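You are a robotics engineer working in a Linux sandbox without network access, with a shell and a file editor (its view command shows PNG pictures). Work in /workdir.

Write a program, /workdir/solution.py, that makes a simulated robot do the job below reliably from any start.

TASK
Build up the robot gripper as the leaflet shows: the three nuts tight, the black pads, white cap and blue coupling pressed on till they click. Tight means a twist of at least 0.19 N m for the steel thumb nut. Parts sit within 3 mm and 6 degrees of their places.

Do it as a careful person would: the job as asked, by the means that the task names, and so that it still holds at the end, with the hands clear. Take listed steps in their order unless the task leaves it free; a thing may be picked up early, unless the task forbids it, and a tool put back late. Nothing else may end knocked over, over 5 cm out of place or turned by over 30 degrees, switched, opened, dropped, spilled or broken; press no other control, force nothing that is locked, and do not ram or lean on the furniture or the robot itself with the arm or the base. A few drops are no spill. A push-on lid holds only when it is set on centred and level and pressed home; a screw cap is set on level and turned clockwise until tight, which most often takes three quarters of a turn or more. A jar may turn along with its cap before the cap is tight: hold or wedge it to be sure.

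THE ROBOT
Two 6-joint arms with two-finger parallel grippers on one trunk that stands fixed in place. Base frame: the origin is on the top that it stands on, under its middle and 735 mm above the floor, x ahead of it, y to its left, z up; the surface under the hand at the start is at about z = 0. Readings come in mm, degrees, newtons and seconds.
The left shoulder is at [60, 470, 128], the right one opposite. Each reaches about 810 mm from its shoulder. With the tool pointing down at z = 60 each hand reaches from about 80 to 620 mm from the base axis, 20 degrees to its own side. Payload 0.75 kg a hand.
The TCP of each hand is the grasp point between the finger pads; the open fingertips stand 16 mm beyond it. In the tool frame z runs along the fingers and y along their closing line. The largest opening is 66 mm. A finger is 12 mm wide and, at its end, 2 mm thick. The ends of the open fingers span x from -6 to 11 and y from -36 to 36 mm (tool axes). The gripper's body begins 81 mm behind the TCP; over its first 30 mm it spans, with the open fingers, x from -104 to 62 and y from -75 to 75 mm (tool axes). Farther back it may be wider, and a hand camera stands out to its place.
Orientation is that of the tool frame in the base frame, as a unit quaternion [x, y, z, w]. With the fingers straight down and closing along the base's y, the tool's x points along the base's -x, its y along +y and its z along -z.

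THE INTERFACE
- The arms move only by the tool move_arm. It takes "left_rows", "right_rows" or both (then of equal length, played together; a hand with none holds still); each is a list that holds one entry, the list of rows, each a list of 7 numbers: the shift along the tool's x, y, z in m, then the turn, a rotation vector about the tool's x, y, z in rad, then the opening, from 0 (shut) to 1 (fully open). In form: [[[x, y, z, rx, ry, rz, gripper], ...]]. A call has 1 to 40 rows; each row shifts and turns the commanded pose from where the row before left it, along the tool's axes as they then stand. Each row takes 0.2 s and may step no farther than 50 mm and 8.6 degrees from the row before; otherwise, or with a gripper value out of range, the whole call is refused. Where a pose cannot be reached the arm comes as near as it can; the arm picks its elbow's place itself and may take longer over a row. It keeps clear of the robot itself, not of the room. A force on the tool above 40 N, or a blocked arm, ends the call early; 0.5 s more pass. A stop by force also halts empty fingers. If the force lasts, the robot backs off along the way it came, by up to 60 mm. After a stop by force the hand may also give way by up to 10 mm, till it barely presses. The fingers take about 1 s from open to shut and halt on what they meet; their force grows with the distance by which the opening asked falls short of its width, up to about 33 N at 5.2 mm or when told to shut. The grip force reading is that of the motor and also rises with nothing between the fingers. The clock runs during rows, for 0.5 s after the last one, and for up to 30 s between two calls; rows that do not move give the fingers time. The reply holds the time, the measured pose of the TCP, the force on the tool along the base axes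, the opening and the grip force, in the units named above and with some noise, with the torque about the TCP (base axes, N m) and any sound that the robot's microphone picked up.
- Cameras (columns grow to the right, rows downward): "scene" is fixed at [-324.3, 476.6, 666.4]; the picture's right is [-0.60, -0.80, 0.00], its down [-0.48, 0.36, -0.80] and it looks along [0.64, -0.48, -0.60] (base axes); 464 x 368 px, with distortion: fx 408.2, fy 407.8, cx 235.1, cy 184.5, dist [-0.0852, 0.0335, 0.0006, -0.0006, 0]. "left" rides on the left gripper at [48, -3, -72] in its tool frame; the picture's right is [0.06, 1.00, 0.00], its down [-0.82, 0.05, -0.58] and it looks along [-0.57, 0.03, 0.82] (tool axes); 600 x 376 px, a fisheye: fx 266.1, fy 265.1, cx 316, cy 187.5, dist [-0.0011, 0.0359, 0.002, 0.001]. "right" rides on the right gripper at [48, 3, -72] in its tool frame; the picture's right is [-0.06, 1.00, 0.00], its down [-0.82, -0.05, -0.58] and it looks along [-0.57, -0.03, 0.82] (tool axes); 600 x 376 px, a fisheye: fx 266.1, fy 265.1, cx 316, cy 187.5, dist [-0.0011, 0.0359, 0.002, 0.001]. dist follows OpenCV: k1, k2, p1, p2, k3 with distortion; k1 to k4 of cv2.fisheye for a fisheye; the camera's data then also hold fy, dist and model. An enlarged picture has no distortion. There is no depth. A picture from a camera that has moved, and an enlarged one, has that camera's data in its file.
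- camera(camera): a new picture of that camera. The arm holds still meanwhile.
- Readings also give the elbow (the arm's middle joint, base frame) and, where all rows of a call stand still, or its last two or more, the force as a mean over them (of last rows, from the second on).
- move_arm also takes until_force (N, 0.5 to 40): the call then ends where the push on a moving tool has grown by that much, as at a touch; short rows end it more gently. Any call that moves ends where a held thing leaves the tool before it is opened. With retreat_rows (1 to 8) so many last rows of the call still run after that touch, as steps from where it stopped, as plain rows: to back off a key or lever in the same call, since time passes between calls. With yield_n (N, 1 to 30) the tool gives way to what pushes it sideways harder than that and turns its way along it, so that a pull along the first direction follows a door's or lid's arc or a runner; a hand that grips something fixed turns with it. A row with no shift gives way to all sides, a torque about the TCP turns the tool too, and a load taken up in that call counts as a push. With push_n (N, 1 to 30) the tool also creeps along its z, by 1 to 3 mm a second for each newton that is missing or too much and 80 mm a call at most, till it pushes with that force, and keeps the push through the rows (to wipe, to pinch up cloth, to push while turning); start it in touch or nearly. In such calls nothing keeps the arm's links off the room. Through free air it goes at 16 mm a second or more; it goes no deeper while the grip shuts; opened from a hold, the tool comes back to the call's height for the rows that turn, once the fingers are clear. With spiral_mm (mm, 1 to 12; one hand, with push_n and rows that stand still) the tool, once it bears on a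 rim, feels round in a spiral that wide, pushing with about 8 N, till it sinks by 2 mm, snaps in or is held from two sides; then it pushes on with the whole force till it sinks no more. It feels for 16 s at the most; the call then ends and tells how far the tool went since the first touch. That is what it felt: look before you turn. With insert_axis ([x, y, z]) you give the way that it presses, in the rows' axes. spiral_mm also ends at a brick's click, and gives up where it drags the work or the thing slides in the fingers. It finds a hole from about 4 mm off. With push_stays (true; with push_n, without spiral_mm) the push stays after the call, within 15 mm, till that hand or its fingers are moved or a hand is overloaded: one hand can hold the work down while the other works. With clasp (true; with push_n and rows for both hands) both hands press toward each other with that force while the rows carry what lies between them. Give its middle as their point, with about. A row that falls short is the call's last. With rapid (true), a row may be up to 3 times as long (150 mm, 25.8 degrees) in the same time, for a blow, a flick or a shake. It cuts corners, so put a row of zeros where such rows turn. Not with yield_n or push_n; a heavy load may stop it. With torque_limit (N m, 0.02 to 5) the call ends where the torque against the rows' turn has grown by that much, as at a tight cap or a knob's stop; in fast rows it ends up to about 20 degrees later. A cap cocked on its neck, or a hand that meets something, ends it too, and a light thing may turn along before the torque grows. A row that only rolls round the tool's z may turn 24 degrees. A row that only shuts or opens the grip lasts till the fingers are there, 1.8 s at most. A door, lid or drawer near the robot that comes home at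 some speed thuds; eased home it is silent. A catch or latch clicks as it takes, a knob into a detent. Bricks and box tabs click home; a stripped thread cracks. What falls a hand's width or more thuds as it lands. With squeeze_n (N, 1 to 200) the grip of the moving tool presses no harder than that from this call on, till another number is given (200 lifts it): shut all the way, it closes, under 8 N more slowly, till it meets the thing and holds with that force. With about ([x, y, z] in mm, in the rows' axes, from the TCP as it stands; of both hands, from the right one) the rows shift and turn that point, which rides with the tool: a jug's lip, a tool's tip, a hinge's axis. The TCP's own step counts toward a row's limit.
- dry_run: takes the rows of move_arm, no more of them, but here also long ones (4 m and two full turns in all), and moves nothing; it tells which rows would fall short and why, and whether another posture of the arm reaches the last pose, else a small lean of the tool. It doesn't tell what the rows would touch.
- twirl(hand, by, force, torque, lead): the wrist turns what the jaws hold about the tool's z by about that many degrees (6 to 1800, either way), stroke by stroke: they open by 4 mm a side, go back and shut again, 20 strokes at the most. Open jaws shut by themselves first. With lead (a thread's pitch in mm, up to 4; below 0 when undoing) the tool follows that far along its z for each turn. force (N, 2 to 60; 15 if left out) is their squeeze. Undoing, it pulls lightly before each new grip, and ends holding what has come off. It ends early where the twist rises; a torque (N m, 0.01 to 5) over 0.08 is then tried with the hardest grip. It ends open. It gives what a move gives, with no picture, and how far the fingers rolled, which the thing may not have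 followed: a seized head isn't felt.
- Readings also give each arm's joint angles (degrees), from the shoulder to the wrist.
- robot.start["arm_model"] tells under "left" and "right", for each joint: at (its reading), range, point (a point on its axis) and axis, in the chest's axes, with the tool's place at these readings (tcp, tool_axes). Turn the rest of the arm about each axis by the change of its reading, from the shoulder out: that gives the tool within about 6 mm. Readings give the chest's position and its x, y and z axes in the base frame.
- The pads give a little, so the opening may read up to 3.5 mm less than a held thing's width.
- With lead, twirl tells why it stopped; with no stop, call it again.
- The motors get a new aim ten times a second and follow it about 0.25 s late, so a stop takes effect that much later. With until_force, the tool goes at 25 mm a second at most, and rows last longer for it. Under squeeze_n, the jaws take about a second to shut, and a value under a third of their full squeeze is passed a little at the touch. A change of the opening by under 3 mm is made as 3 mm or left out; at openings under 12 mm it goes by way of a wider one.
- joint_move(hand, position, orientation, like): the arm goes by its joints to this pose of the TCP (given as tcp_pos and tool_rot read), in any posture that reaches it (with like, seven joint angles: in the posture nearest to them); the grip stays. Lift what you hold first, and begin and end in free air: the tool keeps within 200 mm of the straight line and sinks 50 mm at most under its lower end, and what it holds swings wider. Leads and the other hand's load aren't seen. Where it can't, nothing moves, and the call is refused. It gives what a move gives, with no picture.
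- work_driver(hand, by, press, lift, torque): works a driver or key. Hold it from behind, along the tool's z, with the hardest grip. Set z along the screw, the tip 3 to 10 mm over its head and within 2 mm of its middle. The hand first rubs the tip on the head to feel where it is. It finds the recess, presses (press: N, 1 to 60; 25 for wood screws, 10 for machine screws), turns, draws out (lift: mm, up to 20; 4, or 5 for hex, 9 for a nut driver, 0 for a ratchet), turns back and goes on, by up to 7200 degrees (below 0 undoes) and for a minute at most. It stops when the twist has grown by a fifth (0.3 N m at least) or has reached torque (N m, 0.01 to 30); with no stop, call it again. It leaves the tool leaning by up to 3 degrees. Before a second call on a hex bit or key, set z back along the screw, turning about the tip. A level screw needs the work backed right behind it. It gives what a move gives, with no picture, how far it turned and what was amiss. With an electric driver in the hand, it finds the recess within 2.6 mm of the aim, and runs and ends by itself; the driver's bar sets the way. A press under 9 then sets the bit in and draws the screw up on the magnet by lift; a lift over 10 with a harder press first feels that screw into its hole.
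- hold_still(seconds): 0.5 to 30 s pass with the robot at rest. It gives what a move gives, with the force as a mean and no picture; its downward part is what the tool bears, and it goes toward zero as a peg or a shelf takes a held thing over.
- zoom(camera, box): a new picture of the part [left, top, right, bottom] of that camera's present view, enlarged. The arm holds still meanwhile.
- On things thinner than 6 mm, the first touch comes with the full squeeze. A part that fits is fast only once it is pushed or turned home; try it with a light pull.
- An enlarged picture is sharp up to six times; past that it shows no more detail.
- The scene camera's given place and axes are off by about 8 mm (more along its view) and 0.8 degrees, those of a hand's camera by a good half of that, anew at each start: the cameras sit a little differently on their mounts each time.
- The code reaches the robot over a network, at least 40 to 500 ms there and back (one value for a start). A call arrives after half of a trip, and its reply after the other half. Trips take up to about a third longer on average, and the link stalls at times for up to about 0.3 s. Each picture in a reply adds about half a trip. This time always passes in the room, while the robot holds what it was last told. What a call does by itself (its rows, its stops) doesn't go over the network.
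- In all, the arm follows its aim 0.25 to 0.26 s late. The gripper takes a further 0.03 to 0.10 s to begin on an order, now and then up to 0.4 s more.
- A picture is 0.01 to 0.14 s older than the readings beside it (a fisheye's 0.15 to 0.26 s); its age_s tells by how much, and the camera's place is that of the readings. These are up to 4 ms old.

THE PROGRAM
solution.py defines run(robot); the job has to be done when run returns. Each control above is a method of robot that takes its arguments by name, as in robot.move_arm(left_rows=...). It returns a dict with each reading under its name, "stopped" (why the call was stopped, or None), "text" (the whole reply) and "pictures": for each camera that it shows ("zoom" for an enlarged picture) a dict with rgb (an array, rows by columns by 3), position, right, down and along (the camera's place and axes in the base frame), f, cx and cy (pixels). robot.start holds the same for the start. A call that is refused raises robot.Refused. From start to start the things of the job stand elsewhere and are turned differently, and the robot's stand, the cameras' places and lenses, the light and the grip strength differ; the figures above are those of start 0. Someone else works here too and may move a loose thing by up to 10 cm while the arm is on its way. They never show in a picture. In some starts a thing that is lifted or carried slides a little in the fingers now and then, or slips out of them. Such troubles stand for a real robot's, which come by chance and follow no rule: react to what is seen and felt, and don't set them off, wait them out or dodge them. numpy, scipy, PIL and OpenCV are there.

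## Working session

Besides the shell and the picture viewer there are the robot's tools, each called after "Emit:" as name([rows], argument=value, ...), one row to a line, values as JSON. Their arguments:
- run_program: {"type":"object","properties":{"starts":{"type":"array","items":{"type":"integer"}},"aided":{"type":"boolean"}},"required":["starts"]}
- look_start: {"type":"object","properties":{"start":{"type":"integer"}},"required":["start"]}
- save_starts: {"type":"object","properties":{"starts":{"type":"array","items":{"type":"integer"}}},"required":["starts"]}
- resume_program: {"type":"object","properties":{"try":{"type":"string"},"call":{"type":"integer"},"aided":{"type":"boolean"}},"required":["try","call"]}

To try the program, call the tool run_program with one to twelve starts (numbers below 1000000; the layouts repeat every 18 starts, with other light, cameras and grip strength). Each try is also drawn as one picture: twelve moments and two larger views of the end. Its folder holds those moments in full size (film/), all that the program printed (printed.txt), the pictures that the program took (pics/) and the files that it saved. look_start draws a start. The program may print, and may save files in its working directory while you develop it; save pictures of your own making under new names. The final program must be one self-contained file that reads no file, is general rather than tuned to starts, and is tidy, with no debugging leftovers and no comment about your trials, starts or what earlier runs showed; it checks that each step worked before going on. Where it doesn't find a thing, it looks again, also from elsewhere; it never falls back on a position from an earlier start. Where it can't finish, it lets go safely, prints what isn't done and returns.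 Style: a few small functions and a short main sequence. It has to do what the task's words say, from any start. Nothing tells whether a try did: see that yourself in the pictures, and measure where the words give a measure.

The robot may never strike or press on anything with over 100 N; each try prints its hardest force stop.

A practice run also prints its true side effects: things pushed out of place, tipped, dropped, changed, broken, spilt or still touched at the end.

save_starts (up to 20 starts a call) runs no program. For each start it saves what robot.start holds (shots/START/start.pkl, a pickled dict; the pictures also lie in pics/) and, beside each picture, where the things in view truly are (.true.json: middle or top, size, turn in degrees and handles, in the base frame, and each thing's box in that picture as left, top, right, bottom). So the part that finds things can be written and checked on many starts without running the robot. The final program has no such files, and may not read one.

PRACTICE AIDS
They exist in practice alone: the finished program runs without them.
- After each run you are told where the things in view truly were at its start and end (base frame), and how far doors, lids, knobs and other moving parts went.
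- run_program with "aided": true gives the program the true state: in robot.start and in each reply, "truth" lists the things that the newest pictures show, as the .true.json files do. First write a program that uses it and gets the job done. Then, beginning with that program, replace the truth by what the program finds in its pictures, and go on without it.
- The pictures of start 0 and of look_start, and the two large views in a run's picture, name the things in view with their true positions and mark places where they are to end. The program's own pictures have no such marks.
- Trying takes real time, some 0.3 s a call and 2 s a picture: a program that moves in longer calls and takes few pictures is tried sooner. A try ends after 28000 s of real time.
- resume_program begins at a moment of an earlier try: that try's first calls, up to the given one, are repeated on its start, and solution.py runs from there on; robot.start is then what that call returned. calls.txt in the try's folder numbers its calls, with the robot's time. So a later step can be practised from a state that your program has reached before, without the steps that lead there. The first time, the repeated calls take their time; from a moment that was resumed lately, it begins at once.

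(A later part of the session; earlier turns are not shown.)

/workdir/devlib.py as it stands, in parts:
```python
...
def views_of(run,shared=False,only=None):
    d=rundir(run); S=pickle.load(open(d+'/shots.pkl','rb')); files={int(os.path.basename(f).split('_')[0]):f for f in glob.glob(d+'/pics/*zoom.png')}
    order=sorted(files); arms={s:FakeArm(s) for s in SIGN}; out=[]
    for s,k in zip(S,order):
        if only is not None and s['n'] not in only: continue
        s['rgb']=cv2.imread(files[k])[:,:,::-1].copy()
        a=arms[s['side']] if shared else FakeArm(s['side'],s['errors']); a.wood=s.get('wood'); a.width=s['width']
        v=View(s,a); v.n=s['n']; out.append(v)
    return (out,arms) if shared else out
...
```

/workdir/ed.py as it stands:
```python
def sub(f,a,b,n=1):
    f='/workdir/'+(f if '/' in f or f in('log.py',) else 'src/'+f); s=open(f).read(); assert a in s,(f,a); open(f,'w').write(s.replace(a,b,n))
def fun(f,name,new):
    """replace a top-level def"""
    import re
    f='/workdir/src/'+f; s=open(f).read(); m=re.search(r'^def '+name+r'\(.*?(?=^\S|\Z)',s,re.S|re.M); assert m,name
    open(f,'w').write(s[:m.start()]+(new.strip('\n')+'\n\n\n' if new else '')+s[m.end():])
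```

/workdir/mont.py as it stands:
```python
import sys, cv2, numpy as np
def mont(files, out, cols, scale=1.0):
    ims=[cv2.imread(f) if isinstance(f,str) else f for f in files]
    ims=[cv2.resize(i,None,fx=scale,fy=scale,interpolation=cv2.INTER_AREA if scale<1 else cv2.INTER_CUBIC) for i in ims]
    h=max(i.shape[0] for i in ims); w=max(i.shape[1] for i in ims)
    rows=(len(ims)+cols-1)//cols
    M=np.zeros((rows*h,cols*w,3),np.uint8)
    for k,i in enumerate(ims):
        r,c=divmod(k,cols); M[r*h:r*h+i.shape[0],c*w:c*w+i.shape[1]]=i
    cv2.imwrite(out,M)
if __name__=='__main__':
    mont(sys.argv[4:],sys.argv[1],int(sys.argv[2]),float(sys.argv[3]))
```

View /workdir/runs/023_start4/film.png

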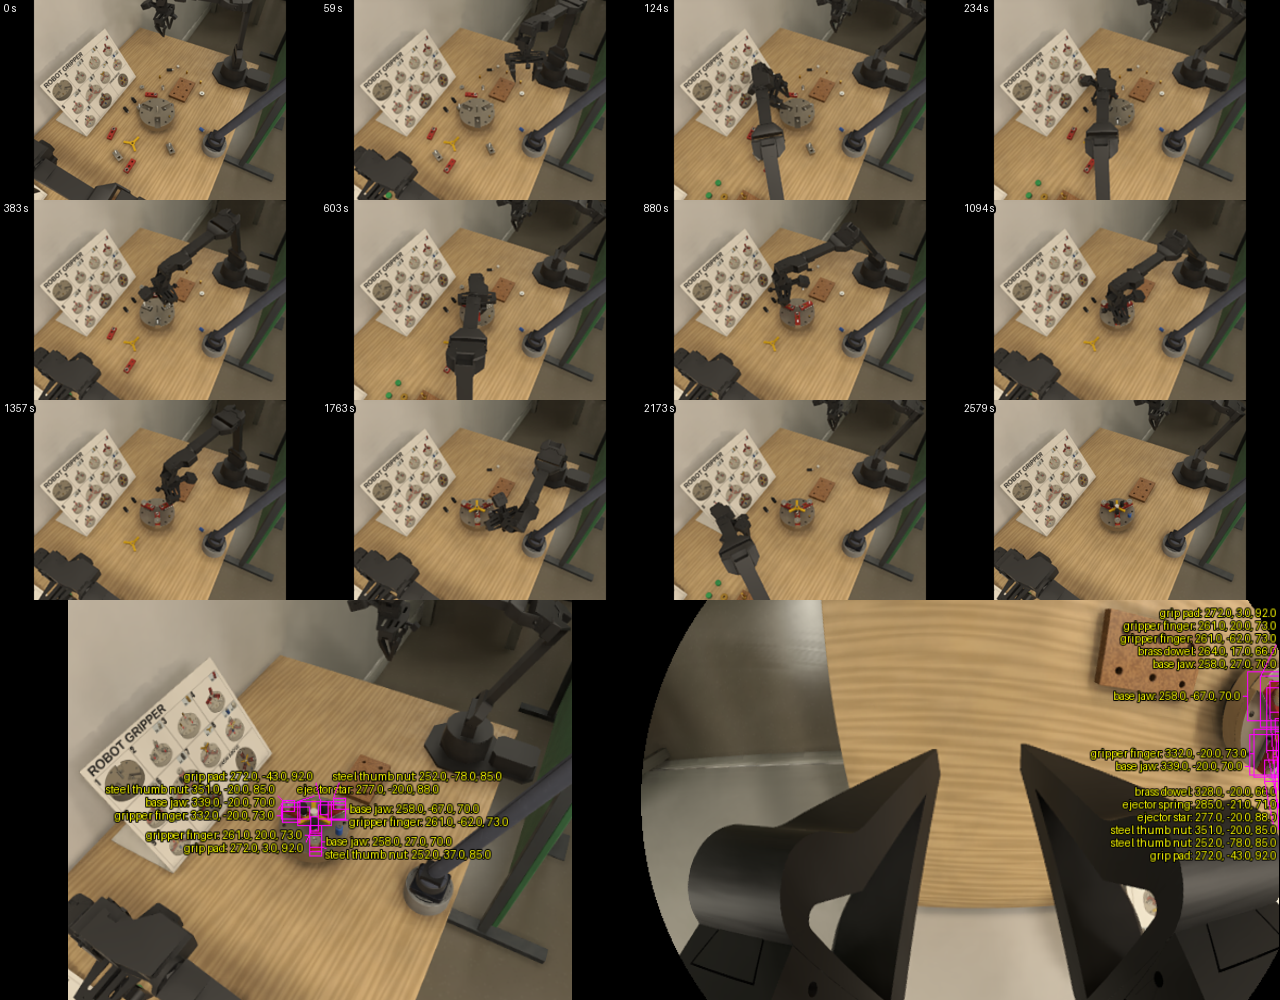

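```bash
cd /workdir; grep -v 'reach' runs/023_start4/log.txt | awk -F'[][]' '$2>1000' | grep -vE 'body|patch|  off|CHECK' | sed 's/array//g; s/  */ /g' | cut -c1-150 | head -150
```

```text
[1002] held [(([-0.11, -0.02, 0.1 , 0.02, -0.21, 0.04]), 0.68), (([-1.94, -0.14, 2.67, -0.09, -1.22, -0.14]), 0.77)]
[1009] held [(([-0.08, -0.02, 0.14, -0.06, -0.03, -0.11]), 0.7), (([-1.82, -0.14, 2.58, -0.08, -1.01, -0.14]), 0.78)]
[1019] lower 8.5 [ 0.42 -0.14 9.8 0.82 -0.23] [0.7, -0.6, 2.2] 0
[1020] lower 2.5 [ 1.73 0.59 6.9 1.26 -0.23] [-0.8, -0.4, 6.1] 0
[1021] lower 0.5 [ 1.53 0.82 5.82 1.29 -0.14] [-2.8, 4.3, 7.0] 0
[1022] push [ 1.58 0.8 5.35 1.45 -0.28] lag [1.45 1.48 7.56] [-1.1, 4.8, 7.9] 0 14.8
[1023] push [ 1.79 0.7 5.05 1.47 -0.26] lag [1.66 1.38 9.26] [-2.1, 5.2, 8.9] 0 14.8
[1024] push [ 1.82 0.78 4.62 1.84 -0.42] lag [ 1.59 1.5 10.77] [-4.5, 7.4, 14.2] 0 14.8
[1025] push [ 1.77 0.89 3.46 1.98 -0.3 ] lag [ 1.5 1.6 11.59] [-2.8, 7.3, 11.4] 0 14.8
[1026] push [ 1.82 0.81 3.09 2.14 -0.21] lag [ 1.52 1.51 13.19] [-3.7, 9.7, 14.3] 0 14.8
[1031] inspect [ 0.54 -0.73 3.34 0.27 -0.34 -0. ] 0.87
[1031] record spring [ 0.09 -1.18 0.01 0. 0. -0. ] 0.71
[1031] record yellow star [-0.49 -0.13 -0. -0. -0. 0.47] 0.89
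[1031] record blue coupling [ 1.54 -0.35 0.01 0.01 0.01 -0. ] 0.88
[1031] == white cap white cap right 0 [ 342.53 -383.01 6.86]
[1034] seen 0.89 [ 342.8 -382.84 7.29] right cost 0 g0 w17 take 0 tilt 0 open 12 put 0 tilt 0 open 12
[1037] closer 0.69 [ 0.09 -0.68 0.3 -0.13 -0.09 -0.01] z -0.0
[1042] shut 15.9 of 17 31.8 off [-0.15 0.04 -0.46]
[1044] held [(([-0.29, -0.06, -0.5 , 0.11, 0.03, 0. ]), 0.7), (([-0.22, -0.07, -0.59, 0.21, 0.17, 0. ]), 0.69)]
[1046] held [(([ 0.05, -0.02, -0.02, 0.02, 0.2 , 0. ]), 0.65), (([-0.82, -0.05, 1.08, 0.18, -1.6 , 0. ]), 0.73)]
[1051] held [(([ 0.01, -0. , -0.02, 0.02, 0.03, 0. ]), 0.7), (([-0.31, -0.02, -0.35, 0.11, -2.52, 0. ]), 0.73)]
[1053] lower 6.6 [ 0.31 -0.35 7.06 -0.12 0.23] [0.2, 0.8, 3.9] 0
[1054] lower 2.5 [ 0.31 -0.32 3.25 -0.1 0.2 ] [0.6, 0.9, 3.0] 0
[1055] push [ 0.41 -0.51 1.26 -0.12 0.22] lag [ 0.39 -0.39 0.48] [-0.3, 0.9, 3.1] 0 15.9
[1056] push [ 0.41 -0.52 0.76 -0.14 0.24] lag [ 0.39 -0.39 1.99] [-1.7, -2.3, 5.7] 0 15.9
[1057] push [ 0.08 -0.09 0.85 -0.02 0.26] lag [0.09 0.01 4.08] [-1.3, -1.5, 10.6] 0 15.9
[1058] TEXT heard: snap
[1058] push [ 0.28 -0.72 -0.14 -0.08 0.32] lag [ 0.29 -0.58 5.09] [-1.0, -2.7, 13.1] 0 15.9
[1059] push [ 0.39 -0.59 -0.25 -0.03 0.24] lag [ 0.39 -0.48 6.98] [-2.0, -3.0, 15.5] 0 15.9
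[1060] push [ 0.42 -0.54 -0.37 0.07 0.1 ] lag [ 0.39 -0.48 8.86] [-2.7, -3.6, 17.1] 0 15.9
[1061] push [ 0.44 -0.39 -0.4 0.16 -0.03] lag [ 0.39 -0.38 10.85] [-4.3, -5.4, 18.0] 0 15.9
[1062] push [ 0.48 -0.3 -0.54 0.33 -0.29] lag [ 0.39 -0.37 12.72] [-4.4, -5.7, 20.0] 0 15.9
[1067] inspect [-0.18 -0.42 -0.14 0.52 -0.1 -0. ] 0.76
[1067] record spring [-0.18 -1.38 -0. 0. -0. -0. ] 0.5
[1067] record yellow star [-0.61 -0.26 -0. -0. -0.01 -0.13] 0.91
[1067] record blue coupling [-1.72 0.47 0.03 -0. -0.02 -0. ] 0.8
[1067] record white cap [-0.24 -0.58 -0. 0.01 0. -0. ] 0.76
[1067] == black pad black pad 1 right 79 [ 369.79 -337.67 7.15]
[1069] seen 0.74 [ 369.59 -338.08 7.43] right cost 73 g0 w16.5 take 22 tilt 38 open 12 put 51 tilt 52 open 12
[1072] closer 0.7 [ 0.88 -0.06 0.26 0.13 -0.2 -0.17] z -0.5
[1077] shut 15.3 of 16.5 32.0 off [0.68 0.66 1.2 ]
[1079] held [(([ 0.57, -0.11, -0.35, 0.47, 0.23, -0.59]), 0.72), (([ 0.64, -0.11, -0.46, 0.55, 0.26, -0.69]), 0.72)]
[1081] held [(([ 0.06, -0.03, -0.06, -0.03, -0.3 , 0.03]), 0.69), (([-0.28, 0.11, 1.33, 0.16, 3.49, -0.2 ]), 0.7)]
[1087] held [(([ 0.03, 0.14, -0.06, -0.26, -0. , 0.33]), 0.71), (([-0.44, 0.08, 1.55, -0.29, 3.81, 0.38]), 0.74)]
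[1089] lower 7.0 [ 0.37 0.26 8.79 -0.17 0.32] [0.5, 0.5, 3.7] 0
[1090] lower 2.5 [-0.19 0.26 4.75 -0.07 0.22] [1.4, 1.2, 3.0] 0
[1091] lower 0.5 [-0.2 0.42 2.66 -0.07 0.32] [0.4, -1.1, 2.3] 0
[1092] push [-0.25 0.37 1.57 -0.02 0.45] lag [0.34 0.2 3.57] [0.0, -0.8, 5.1] 0 15.2
[1093] push [-0.25 0.63 1.41 0.25 0.2 ] lag [0.44 0.31 5.37] [1.6, -0.7, 7.4] 0 15.2
[1094] push [-0.3 0.71 1.43 0.37 0.08] lag [0.43 0.31 7.37] [1.9, -0.3, 8.0] 0 15.2
[1095] push [-0.23 0.91 1.34 0.47 -0.07] lag [0.52 0.42 9.28] [1.1, -0.6, 9.9] 0 15.2
[1096] push [-0.2 1.24 1.26 0.66 -0.25] lag [ 0.61 0.62 11.18] [1.7, -0.7, 12.9] 0 15.3
[1097] push [-0.26 1.32 1.22 1.04 -0.49] lag [ 0.71 0.53 13.09] [1.4, -0.9, 16.1] 0 15.3
[1102] inspect [ 0.43 0.86 1.94 -0.37 0.03 0. ] 0.75
[1102] record base jaw 1 [ 1.23 0.23 -0. -0. 0. -2.06] 0.55
[1102] record brass dowel 1 [-0.03 -0.14 0. -0. 0. 0.54] 0.0
[1102] record red finger 1 [-0.03 1.32 0.03 -0.01 0. 1.65] 0.78
[1102] record thumb nut 1 [ 0.05 1.89 0.04 -0.01 0.01 0.13] 0.82
[1102] record black pad 1 [ 0.98 0.14 0. -0.01 0. 1.91] 0.51
[1102] == black pad None right 159 [440.44 -64.4 7.1 ]
[1104] seen 0.73 [439.89 -64.55 7.74] right cost 12 g0 w16.5 take 12 tilt 0 open 12 put 0 tilt 0 open 12
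[1107] closer 0.61 [ 0.49 0.14 -1.34 0. -0.03 -0.03] z 0.9
[1116] shut 15.1 of 16.5 32.2 off [-0.21 1.06 0.3 ]
[1118] held [(([-0.27, -0.2 , -0.13, 0.01, -1.22, -0.44]), 0.44), (([ 0.69, -0.16, -3.25, 0.01, -1.88, -0.06]), 0.59)]
[1120] held [(([-0.18, 0.08, 0.07, 0.02, -0.13, 0.09]), 0.62), (([-0.45, 0.03, 0.43, 0.03, -0.59, -0.58]), 0.6)]
[1125] == black pad black pad 2 right 74 [ 90. -240. 8.2]
[1127] seen 0.75 [ 88.29 -241.16 7.55] right cost 74 g0 w16.5 take 22 tilt 38 open 12 put 51 tilt 52 open 12
[1131] closer 0.72 [ 0.01 -0.08 1.6 0.02 -0.03 -0.03] z -1.9
[1136] shut 15.3 of 16.5 32.1 off [0.21 0.23 0.1 ]
[1138] held [(([-0.22, -0.06, -0.71, 0.01, -0.23, -0.02]), 0.74), (([-0.19, -0.08, -0.76, 0.01, -0.23, -0.02]), 0.74)]
[1140] held [(([-0.01, -0.05, -0.01, 0.05, -0. , -0.07]), 0.72), (([-0.01, -0.07, -0.01, 0.05, -0. , -0.08]), 0.72)]
[1146] held [(([ 0.01, -0.04, -0.09, 0.04, -0.02, -0.06]), 0.73), (([ 0.02, -0.17, -0.11, 0.09, -0.01, -0.13]), 0.72)]
[1148] lower 7.0 [ 0.02 -0.64 8.18 0.52 0.21] [-1.5, -1.1, 3.1] 0
[1149] lower 2.5 [-0.16 -0.83 4.82 0.33 0.35] [-0.8, 0.5, 2.6] 0
[1150] lower 0.5 [-0.28 -0.8 1.15 0.39 0.3 ] [-1.7, -8.0, 3.0] 0
[1151] push [-0.34 -0.9 1.15 0.36 0.29] lag [0.96 0.3 3.06] [-2.6, -4.8, 5.4] 0 15.3
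[1152] push [-0.31 -0.99 1.07 0.22 0.24] lag [0.96 0.4 4.97] [-3.1, -4.5, 7.7] 0 15.3
[1153] push [-0.31 -1.18 1.08 0.11 0.18] lag [1.06 0.5 6.97] [-1.8, -2.5, 8.4] 0 15.3
[1154] push [-0.38 -1.24 0.89 -0.62 -0.39] lag [0.69 0.51 8.69] [-2.3, -1.8, 12.9] 0 15.3
[1155] push [-0.37 -1.3 0.87 -0.49 -0.37] lag [ 0.79 0.51 10.69] [-2.8, -5.7, 12.5] 0 15.3
[1156] push [-0.34 -1.33 0.87 -0.44 -0.47] lag [ 0.79 0.51 12.69] [-4.7, -9.8, 13.9] 0 15.3
[1161] inspect [-0.01 -0.2 1.6 0.26 0.19 0. ] 0.7
[1161] record base jaw 2 [ 0.49 0.24 0. 0. -0. -0.98] 0.71
[1161] record brass dowel 2 [-0.05 -0.01 -0. 0. -0. -0.78] 0.0
[1161] record red finger 2 [-0.2 1.37 -0.02 -0.01 0. 1.65] 0.8
[1161] record thumb nut 2 [ 0.23 0.77 0. -0.01 -0. -1.46] 0.66
[1161] record black pad 2 [ 0.16 0.7 -0.03 -0. 0.01 0.01] 0.6
[1161] == black pad None left 162 [436.5 7.3 7.19]
[1164] seen 0.72 [436.28 7.38 8.78] left cost 17 g0 w16.5 take 9 tilt 15 open 12 put 8 tilt 15 open 12
[1167] closer 0.58 [-1.21 0.98 -0.88 0.18 0.01 0.65] z 1.7
[1173] shut 15.4 of 16.5 32.2 off [ 0.49 0.44 -0.34]
[1175] held [(([0.68, 0.19, 0.53, 0.04, 2.4 , 0.18]), 0.65), (([ 1.52, -0.3 , -0.17, 0.34, 3.89, 1.24]), 0.63)]
[1177] held [(([ 0.28, -0.16, 0.25, 0.07, 1.11, 0.2 ]), 0.68), (([-0.76, -0.3 , 2.45, 0.03, -5.62, 0.03]), 0.65)]
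[1181] == black pad black pad 3 left 76 [ 90. 160. 8.2]
[1183] seen 0.74 [ 93.46 159.48 7.88] left cost 76 g0 w16.5 take 22 tilt 38 open 12 put 53 tilt 52 open 12
[1186] closer 0.74 [-0.72 0.26 0.2 0.1 0.06 -0.12] z -0.9
[1190] shut 15.3 of 16.5 32.0 off [0.7 0.47 1.2 ]
[1192] held [(([ 1.24, -0.05, 0.06, 0. , 0.51, -0. ]), 0.72), (([ 1.36, -0.05, -0.21, -0.06, 1.1 , 0.09]), 0.73)]
[1194] held [(([ 0.4 , 0.03, 0.31, 0.14, 0.08, -0.18]), 0.53), (([-0.04, -0.1 , 0.51, -0.17, 2.29, 0.21]), 0.73)]
[1199] held [(([-0.01, 0.04, 0.05, 0.01, 0.02, -0.01]), 0.75), (([-0.21, 0.21, 0.05, 0.22, 2.38, -0.33]), 0.65)]
[1201] lower 7.0 [ 0.09 0.51 9.36 -0.3 0.12] [0.5, -0.2, 4.9] 0
[1202] lower 2.5 [-0.94 0.5 3.24 -0.34 0.11] [0.5, 0.6, 1.8] 0
[1203] push [-0.95 0.96 1.95 -0.34 0.09] lag [0.95 0.73 2.59] [0.0, 4.2, 4.3] 0 15.3
[1204] push [-0.94 1.18 1.96 -0.27 -0.04] lag [1.06 0.63 4.58] [-0.3, 1.1, 5.0] 0 15.3
[1205] push [-0.86 1.2 1.88 -0.15 -0.06] lag [0.97 0.54 6.48] [-0.6, 2.5, 7.6] 0 15.3
[1206] push [-0.73 1.52 1.79 -0.11 -0.3 ] lag [1.1 0.35 8.38] [-1.4, 0.8, 7.9] 0 15.3
[1207] push [-0.76 1.66 1.65 0.34 -0.54] lag [ 0.95 0.28 10.18] [-1.7, 0.7, 10.7] 0 15.3
[1208] push [-0.77 1.65 1.55 0.35 -0.53] lag [ 0.95 0.28 12.08] [-0.6, 3.4, 11.3] 0 15.3
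[1213] inspect [-0.09 -0.24 1.38 0.21 -0.14 0. ] 0.78
[1213] record base jaw 3 [ 0.35 0.65 0.02 -0.01 0. -0.04] 0.78
[1213] record brass dowel 3 [-0.06 -0.22 -0. 0. -0. 0.73] 0.0
[1213] record red finger 3 [ 0.52 0.19 0. 0. 0.01 -1.74] 0.79
[1213] record thumb nut 3 [ 0.35 -0.23 -0. 0. -0. -0.33] 0.74
[1213] record black pad 3 [-0.07 0.9 0.04 -0. -0.01 1.07] 0.62
```

```bash
cd /workdir; ls runs/023_start4/pics | head -4; python3 - <<'EOF'
from devlib import *
V=views_of('023_start4',only={713,716,723,736,744,753,758,829,836})
print([v.n for v in V], V[0].rgb.shape)
mont([v.rgb[:,:,::-1].copy() for v in V],'v/a.png',3,0.7)
EOF
```

```text
1002_zoom.json
1002_zoom.png
1003_zoom.json
1003_zoom.png
[713, 716, 723, 736, 744, 753, 758, 829, 836] (600, 600, 3)
```

View /workdir/v/a.png

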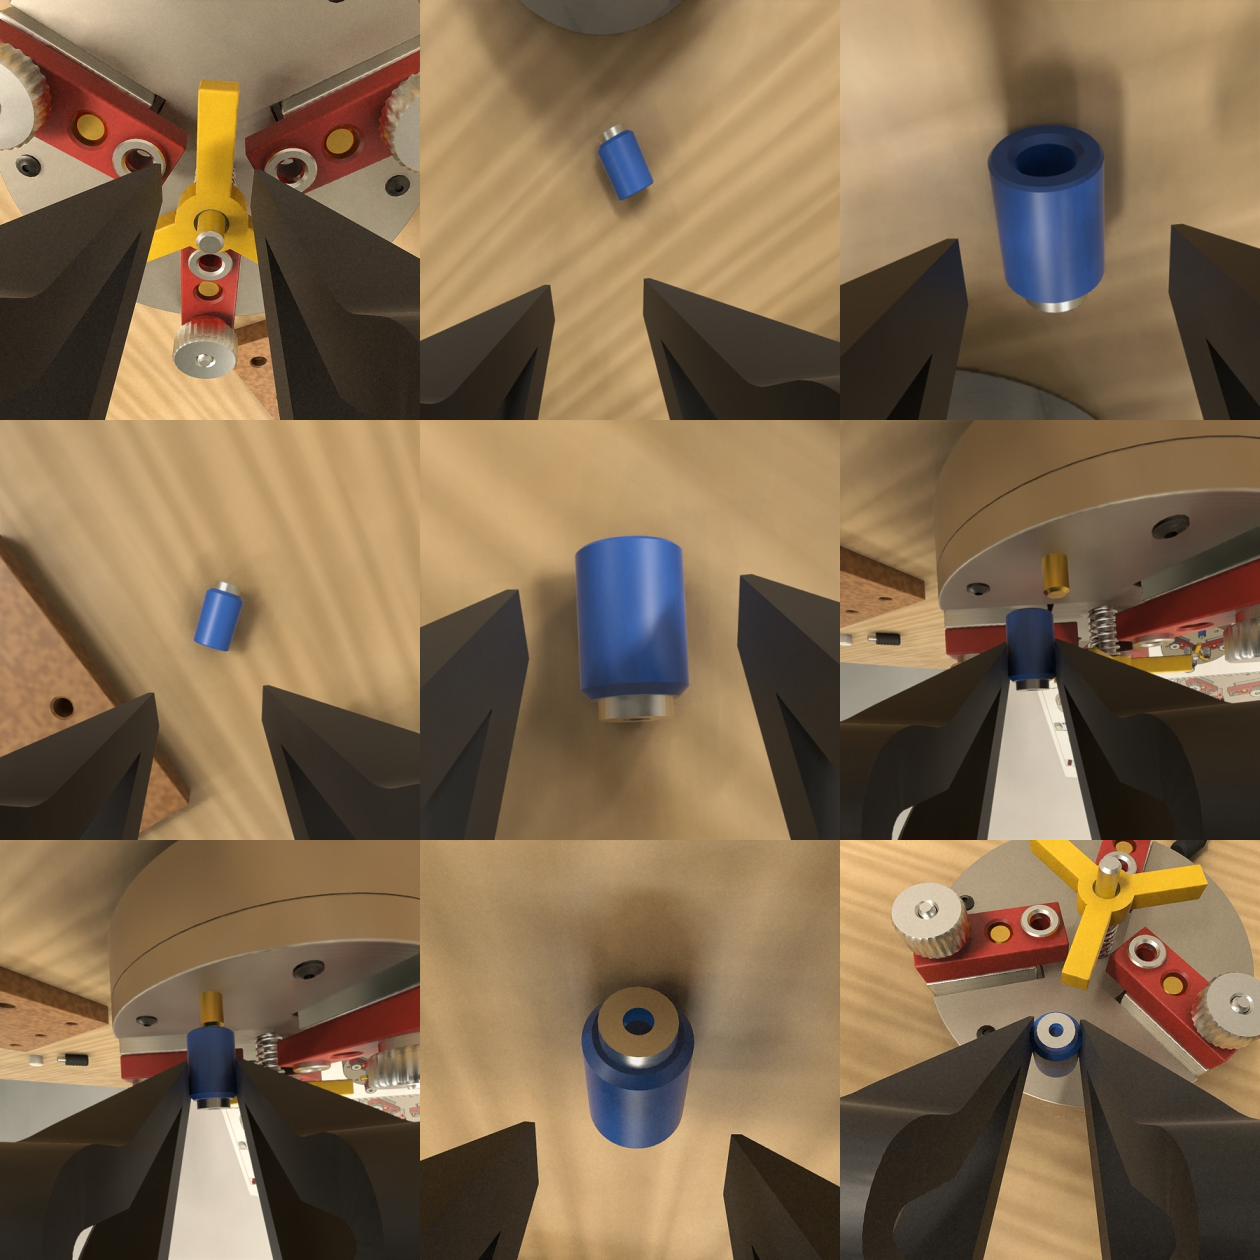

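```bash
cd /workdir; python3 - <<'EOF'
import ed
ed.sub('./devlib.py',"    for s,k in zip(S,order):\n","    if len(order)>len(S): order=order[len(order)-len(S):]\n    for s,k in zip(S,order):\n")
EOF
sed -n '/def campose/,/def fingers/p;/def calib_shape/,/def cal_of/p' devlib_old.py; cat t27.py | head -40
```

```text
def campose(c):
    T=np.eye(4); T[:3,:3]=Rotation.from_matrix(np.array([c['right'],c['down'],c['along']]).T).as_matrix(); T[:3,3]=c['position']; return T
def toolpose(r,side):
    T=np.eye(4); T[:3,:3]=Rotation.from_quat(r[side+'_tool_rot']).as_matrix(); T[:3,3]=r[side+'_tcp_pos']; return T
def load(run):
    P=pickle.load(open(f'/workdir/runs/{run}/pics.pkl','rb'))
    for k,v in P.items(): v['rgb']=cv2.imread(f'/workdir/runs/{run}/{k}.png')[:,:,::-1].copy()
    return P
def draw(view,items,scale=1,im=None):
    im=view.rgb[:,:,::-1].copy() if im is None else im
    if scale!=1: im=cv2.resize(im,None,fx=scale,fy=scale,interpolation=cv2.INTER_CUBIC)
    for shape,pose,col in items:
        o=Outline(view,shape,pose)
        for u,v in (o.pixels+0.5)*scale-0.5: cv2.circle(im,(int(round(u*8)),int(round(v*8))),6,col,-1,cv2.LINE_AA,3)
    return im
def fingers(): pass
def calib_shape(fn,p,free,obs,iters=4,reach=(4,3,2.5,2.5,2.5,2.5,2.5),psig=None):
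    """obs: list of [views, pose, guess, sigma]"""
    p=dict(p); p0=dict(p)
    for it in range(iters):
        S=fn(p); Sd=[fn(dict(p,**{k:p[k]+1e-4})) for k in free]
        H=np.eye(len(free))*1.0; g=np.array([(p0[k]-p[k]) for k in free])*1.0; parts=[]; allr=[]
        for ob in obs:
            views,pose,guess,sig=ob
            A=[];B=[];r=[];w=[]
            for v in views:
                o=Outline(v,S,pose)
                if len(o.points)<6: continue
                d,ww=o.offsets(reach[it]); eye=apply(inv(pose),v.pose[:3,3])
                cols=[]
                for s in Sd:
                    q=s.edges_from(eye)[0]
                    cols.append(((v.project(apply(pose,q[o.seen]))-o.pixels)*o.normals).sum(1)/1e-4 if len(q)==len(o.seen) else np.zeros(len(d)))
                A.append(np.einsum('ni,nij->nj',o.normals,o.motion)); B.append(np.array(cols).T); r.append(d); w.append(ww/(1+(d/(reach[it]*0.5))**2)**2)
            A,B,r,w=map(np.concatenate,(A,B,r,w)); allr.append(r[w>0.3])
            pr=np.diag(1/np.array(sig,float)**2)
            Haa=A.T@(A*w[:,None])+pr; Hab=A.T@(B*w[:,None]); ga=A.T@(w*r)-pr@six_of(inv(guess)@pose)
            H+=B.T@(B*w[:,None])-Hab.T@np.linalg.solve(Haa,Hab); g+=B.T@(w*r)-Hab.T@np.linalg.solve(Haa,ga)
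            parts.append((Haa,Hab,ga))
        dp=np.linalg.solve(H,g)
        for k,x in zip(free,dp): p[k]+=x
        for ob,(Haa,Hab,ga) in zip(obs,parts): ob[1]=ob[1]@nudge(np.linalg.solve(Haa,ga-Hab@dp))
    print('rms',np.concatenate(allr).std(),{k:round(float(v),2) for k,v in p.items()})
    return p
def plot(panels,cols,out='v/a.png',w=300,h=220):
    ims=[]
    for title,series in panels:
        im=np.full((h,w,3),255,np.uint8); X=np.concatenate([s[0] for s in series]); Y=np.concatenate([s[1] for s in series])
        x0,x1,y0,y1=X.min(),X.max()+1e-9,Y.min(),Y.max()+1e-9
        f=lambda x,y:(int(10+(x-x0)/(x1-x0)*(w-20)),int(h-10-(y-y0)/(y1-y0)*(h-35)))
        if y0<0<y1: cv2.line(im,f(x0,0),f(x1,0),(200,200,200))
        for s,c in zip(series,[(0,0,255),(255,0,0),(0,160,0),(0,0,0),(200,0,200),(0,160,200)]*3):
            pts=[f(x,y) for x,y in zip(s[0],s[1])]
            if len(s)<3: cv2.polylines(im,[np.array(pts)],False,c)
            for p in pts: cv2.circle(im,p,2,c,-1)
        cv2.putText(im,f'{title} x{x0:.1f}:{x1:.1f} y{y0:.2f}:{y1:.2f}',(3,14),0,0.42,(0,0,0)); cv2.rectangle(im,(0,0),(w,h),0); ims.append(im)
    mont(ims,out,cols)
def cal_of(start): pass
exec(open('t20.py').read().split("if __name__=='__main__':\n  for run")[0])
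scene=scene_of('013_start13')
for s in SEATS[:8]: scene.built[s.name]=s.pose
assemble(scene); scene.things=[t for t in scene.things if t.kind not in KINDS[:2]]
th=min((t for t in scene.things if t.kind is FINGER),key=lambda t:distance(t.pose,scene.body.pose))
print(six_of(inv(scene.body.pose)@th.pose),[ (t.kind and t.kind.name, t.pose[:2,3].round()) for t in scene.things if distance(t.pose,th.pose)<150])
arm=scene.arms[0]; out=[]
K=FINGER
for g in K.grasps:
    T=th.pose@K.alike@g.tool; c=strain(arm,T,25)
    for k in np.where(np.isfinite(c))[0]:
      for gap in (4,2.5,1.8):
        P,need=skin(round(min(66,g.width+2*gap))); P=apply(T[k],P); fl=(P[:,2]-need).min(); G=scene.gaps(P,[])-need
        if fl>-0.6: out.append((round(G.min(),1),round(fl,1),gap,round(c[k]),g.width,g.cost,tilt(T[k]),round(np.degrees(np.arcsin(T[k][2,1]))),P[G.argmin()].round()))
out.sort(key=lambda o:-o[0]); [print(*o) for o in out[:20:2]]
```

```bash
cd /workdir; python3 - <<'EOF'
from devlib import *
V=views_of('023_start4',only={744,754,758,763,829,837,1002,1027,1031,1037,1044,1052,1063,1067,1072,1079,1088,1098,1102,1107,1186,1192,1200,1209,1213})
print([v.n for v in V])
ims=[]
for v in V:
    im=v.rgb[:,:,::-1].copy(); cv2.putText(im,str(v.n),(5,30),0,1,(255,255,255),2); ims.append(im)
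mont(ims[:12],'v/a.png',4,0.6); mont(ims[12:],'v/b.png',4,0.6)
EOF
```

```text
[744, 754, 758, 763, 829, 837, 1002, 1027, 1031, 1037, 1044, 1052, 1063, 1067, 1072, 1079, 1088, 1098, 1102, 1107, 1186, 1192, 1200, 1209, 1213]
```

View /workdir/v/a.png

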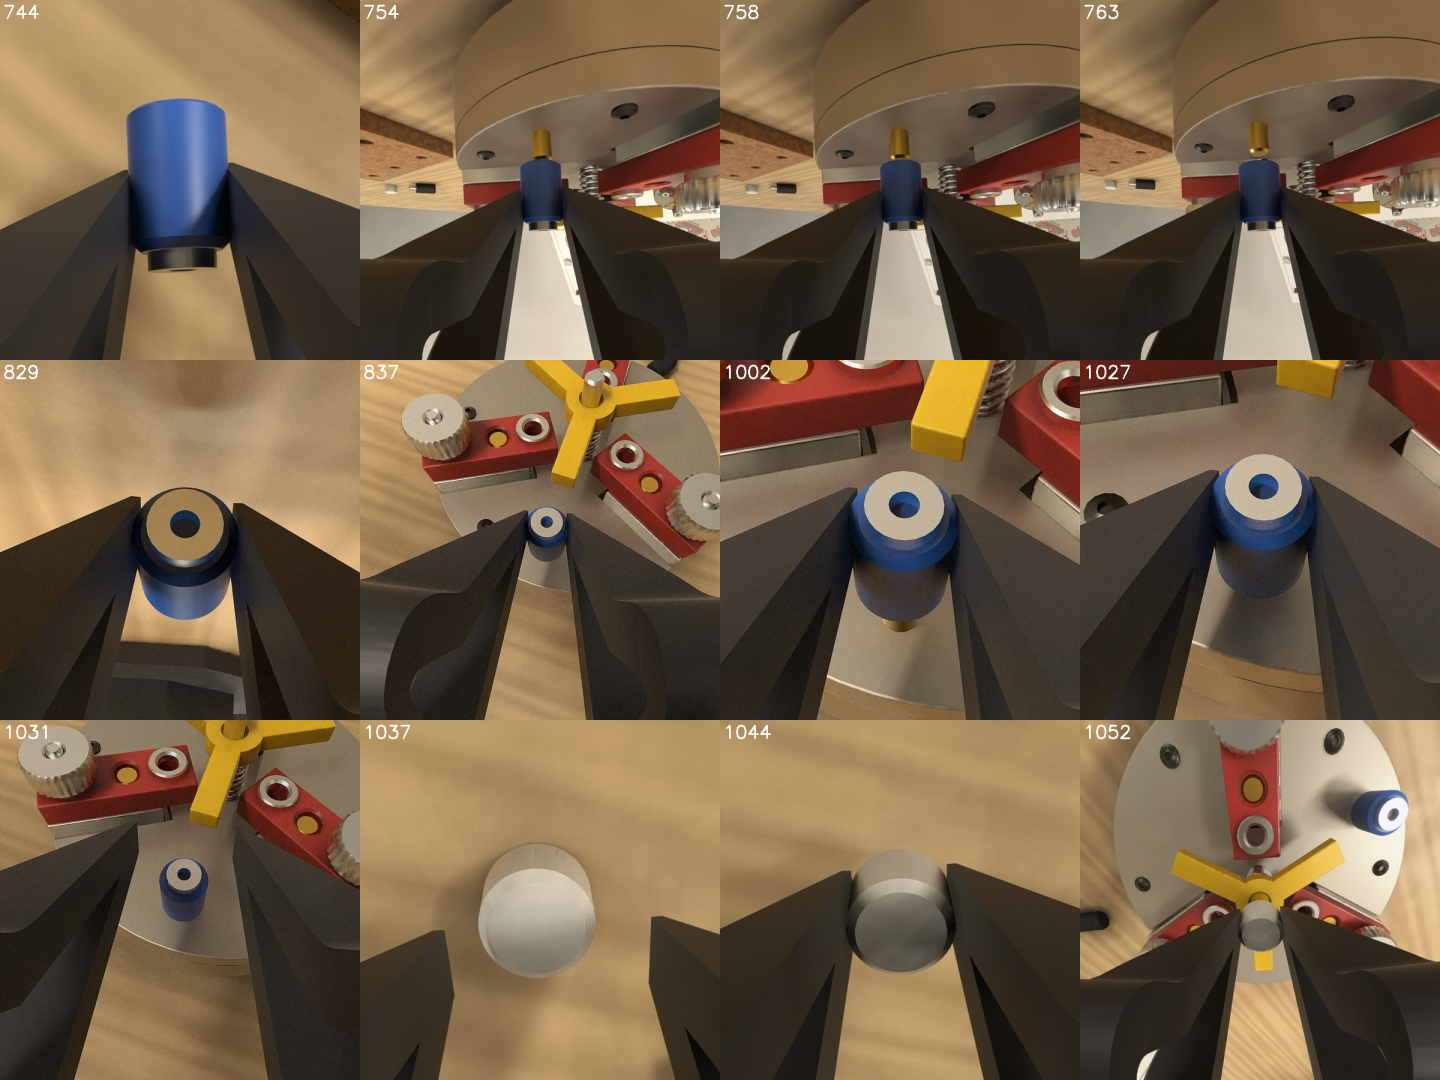

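View /workdir/v/b.png

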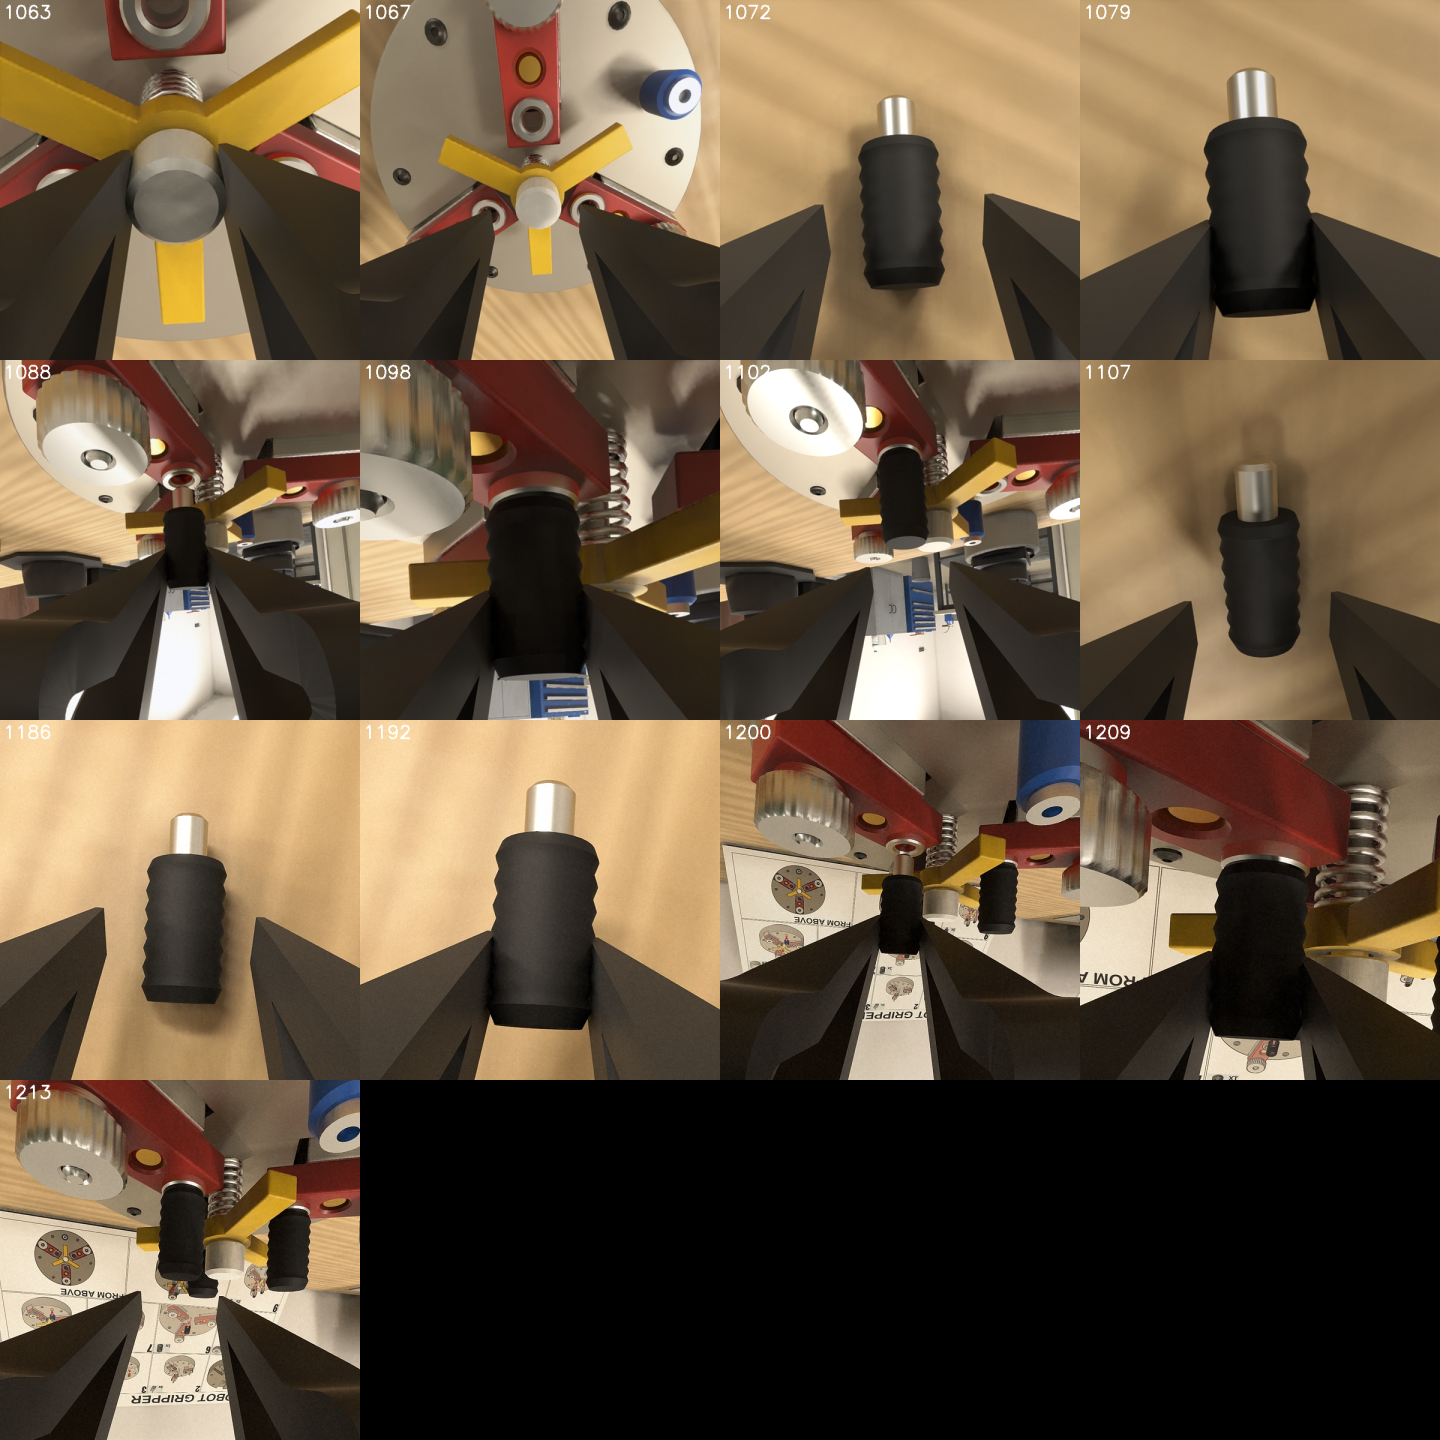

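```bash
cd /workdir; grep -E 'closer|seen|patch' runs/023_start4/log.txt | cut -c1-100 | grep -vE 'nut|jaw|spring' | head -50; python3 - <<'EOF'
from devlib import *
V={v.n:v for v in views_of('023_start4',only={716,736,824,916,1037,1072,1107,1186,1027,1209})}
ims=[]
for n,(x,y) in {716:(300,300),736:(300,300),824:(300,300),1037:(300,320),1072:(300,250),1186:(300,380)}.items():
    ims.append(cv2.resize(V[n].rgb[y-170:y+170,x-170:x+170,::-1],None,fx=1.4,fy=1.4,interpolation=cv2.INTER_CUBIC))
mont(ims,'v/a.png',3)
EOF
```

```text
[713]    patch 713 [ 73. -56.] 589 blue coupling 0.66 1.0 (np.float64(0.83), 0.92, 1.0)
[713]     seen 0.66 [ 71.73 -55.71   6.83] right cost 30 g10 w16 take 13 tilt 15 open 12 put 8 tilt 
[716]     closer 0.71 [-0.45  0.06 -0.29 -0.04  0.04 -0.14] z -0.8
[732]    patch 732 [ 353. -243.] 523 blue coupling 0.68 1.0 (np.float64(0.83), 0.91, 1.0)
[732]     seen 0.68 [ 353.48 -242.6     7.72] right cost 73 g0 w16 take 22 tilt 38 open 12 put 51 ti
[736]     closer 0.67 [ 0.15  0.02  1.9  -0.19 -0.01  0.24] z -1.7
[818]    patch 818 [ 343. -381.] 868 white cap 0.83 0.85 (np.float64(0.89), 1.46, 1.0)
[818]    patch 818 [ 372. -336.] 1254 black pad 0.73 1.0 (np.float64(0.87), 0.45, 1.0)
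[818]    patch 818 [431. -62.] 442 black pad 0.8 0.38 (np.float64(0.83), 0.5, 1.0)
[821]    patch 821 [  89. -202.] 561 blue coupling 0.66 1.0 (np.float64(0.78), 0.84, 1.0)
[821]     seen 0.66 [  89.64 -199.53    7.3 ] left cost 73 g0 w16 take 22 tilt 38 open 12 put 51 til
[824]     closer 0.74 [ 0.69  0.47  1.4  -0.07  0.13 -0.09] z -2.3
[913]    patch 913 [407. 196.] 526 blue coupling 0.73 1.0 (np.float64(0.86), 0.84, 1.0)
[913]     seen 0.73 [408.04 195.96   7.37] left cost 78 g0 w16 take 27 tilt 38 open 12 put 51 tilt 5
[916]     closer 0.73 [-0.11  0.68 -2.49  0.11 -0.05  0.13] z 1.4
[989]    patch 989 [407. 199.] 575 blue coupling 0.69 1.0 (np.float64(0.8), 0.84, 1.0)
[991]    patch 991 [408. 200.] 530 blue coupling 0.71 1.0 (np.float64(0.87), 0.83, 1.0)
[991]     seen 0.71 [408.95 199.55   6.23] left cost 97 g14 w16 take 20 tilt 30 open 12 put 64 tilt 
[994]     closer 0.73 [-2.02  0.09 -0.95  0.09 -0.02  0.15] z 0.1
[1034]    patch 1034 [ 343. -383.] 309 white cap 0.89 1.0 (np.float64(0.99), 1.67, 1.0)
[1034]    patch 1034 [ 366. -339.] 323 black pad 0.64 0.74 (np.float64(0.81), 0.43, 1.0)
[1034]     seen 0.89 [ 342.8  -382.84    7.29] right cost 0 g0 w17 take 0 tilt 0 open 12 put 0 tilt 
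[1037]     closer 0.69 [ 0.09 -0.68  0.3  -0.13 -0.09 -0.01] z -0.0
[1069]    patch 1069 [ 371. -337.] 689 black pad 0.74 1.0 (np.float64(0.89), 0.45, 1.0)
[1069]     seen 0.74 [ 369.59 -338.08    7.43] right cost 73 g0 w16.5 take 22 tilt 38 open 12 put 51
[1072]     closer 0.7 [ 0.88 -0.06  0.26  0.13 -0.2  -0.17] z -0.5
[1104]    patch 1104 [438. -64.] 621 black pad 0.73 1.0 (np.float64(0.89), 0.41, 1.0)
[1104]    patch 1104 [440.   5.] 605 black pad 0.76 0.9 (np.float64(0.88), 0.43, 1.0)
[1104]     seen 0.73 [439.89 -64.55   7.74] right cost 12 g0 w16.5 take 12 tilt 0 open 12 put 0 tilt
[1107]     closer 0.61 [ 0.49  0.14 -1.34  0.   -0.03 -0.03] z 0.9
[1127]    patch 1127 [  88. -239.] 582 black pad 0.75 1.0 (np.float64(0.88), 0.47, 1.0)
[1127]     seen 0.75 [  88.29 -241.16    7.55] right cost 74 g0 w16.5 take 22 tilt 38 open 12 put 51
[1131]     closer 0.72 [ 0.01 -0.08  1.6   0.02 -0.03 -0.03] z -1.9
[1164]    patch 1164 [439.   6.] 630 black pad 0.72 1.0 (np.float64(0.87), 0.33, 1.0)
[1164]     seen 0.72 [436.28   7.38   8.78] left cost 17 g0 w16.5 take 9 tilt 15 open 12 put 8 tilt 
[1167]     closer 0.58 [-1.21  0.98 -0.88  0.18  0.01  0.65] z 1.7
[1183]    patch 1183 [ 94. 156.] 637 black pad 0.74 1.0 (np.float64(0.9), 0.45, 1.0)
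[1183]     seen 0.74 [ 93.46 159.48   7.88] left cost 76 g0 w16.5 take 22 tilt 38 open 12 put 53 til
[1186]     closer 0.74 [-0.72  0.26  0.2   0.1   0.06 -0.12] z -0.9
```

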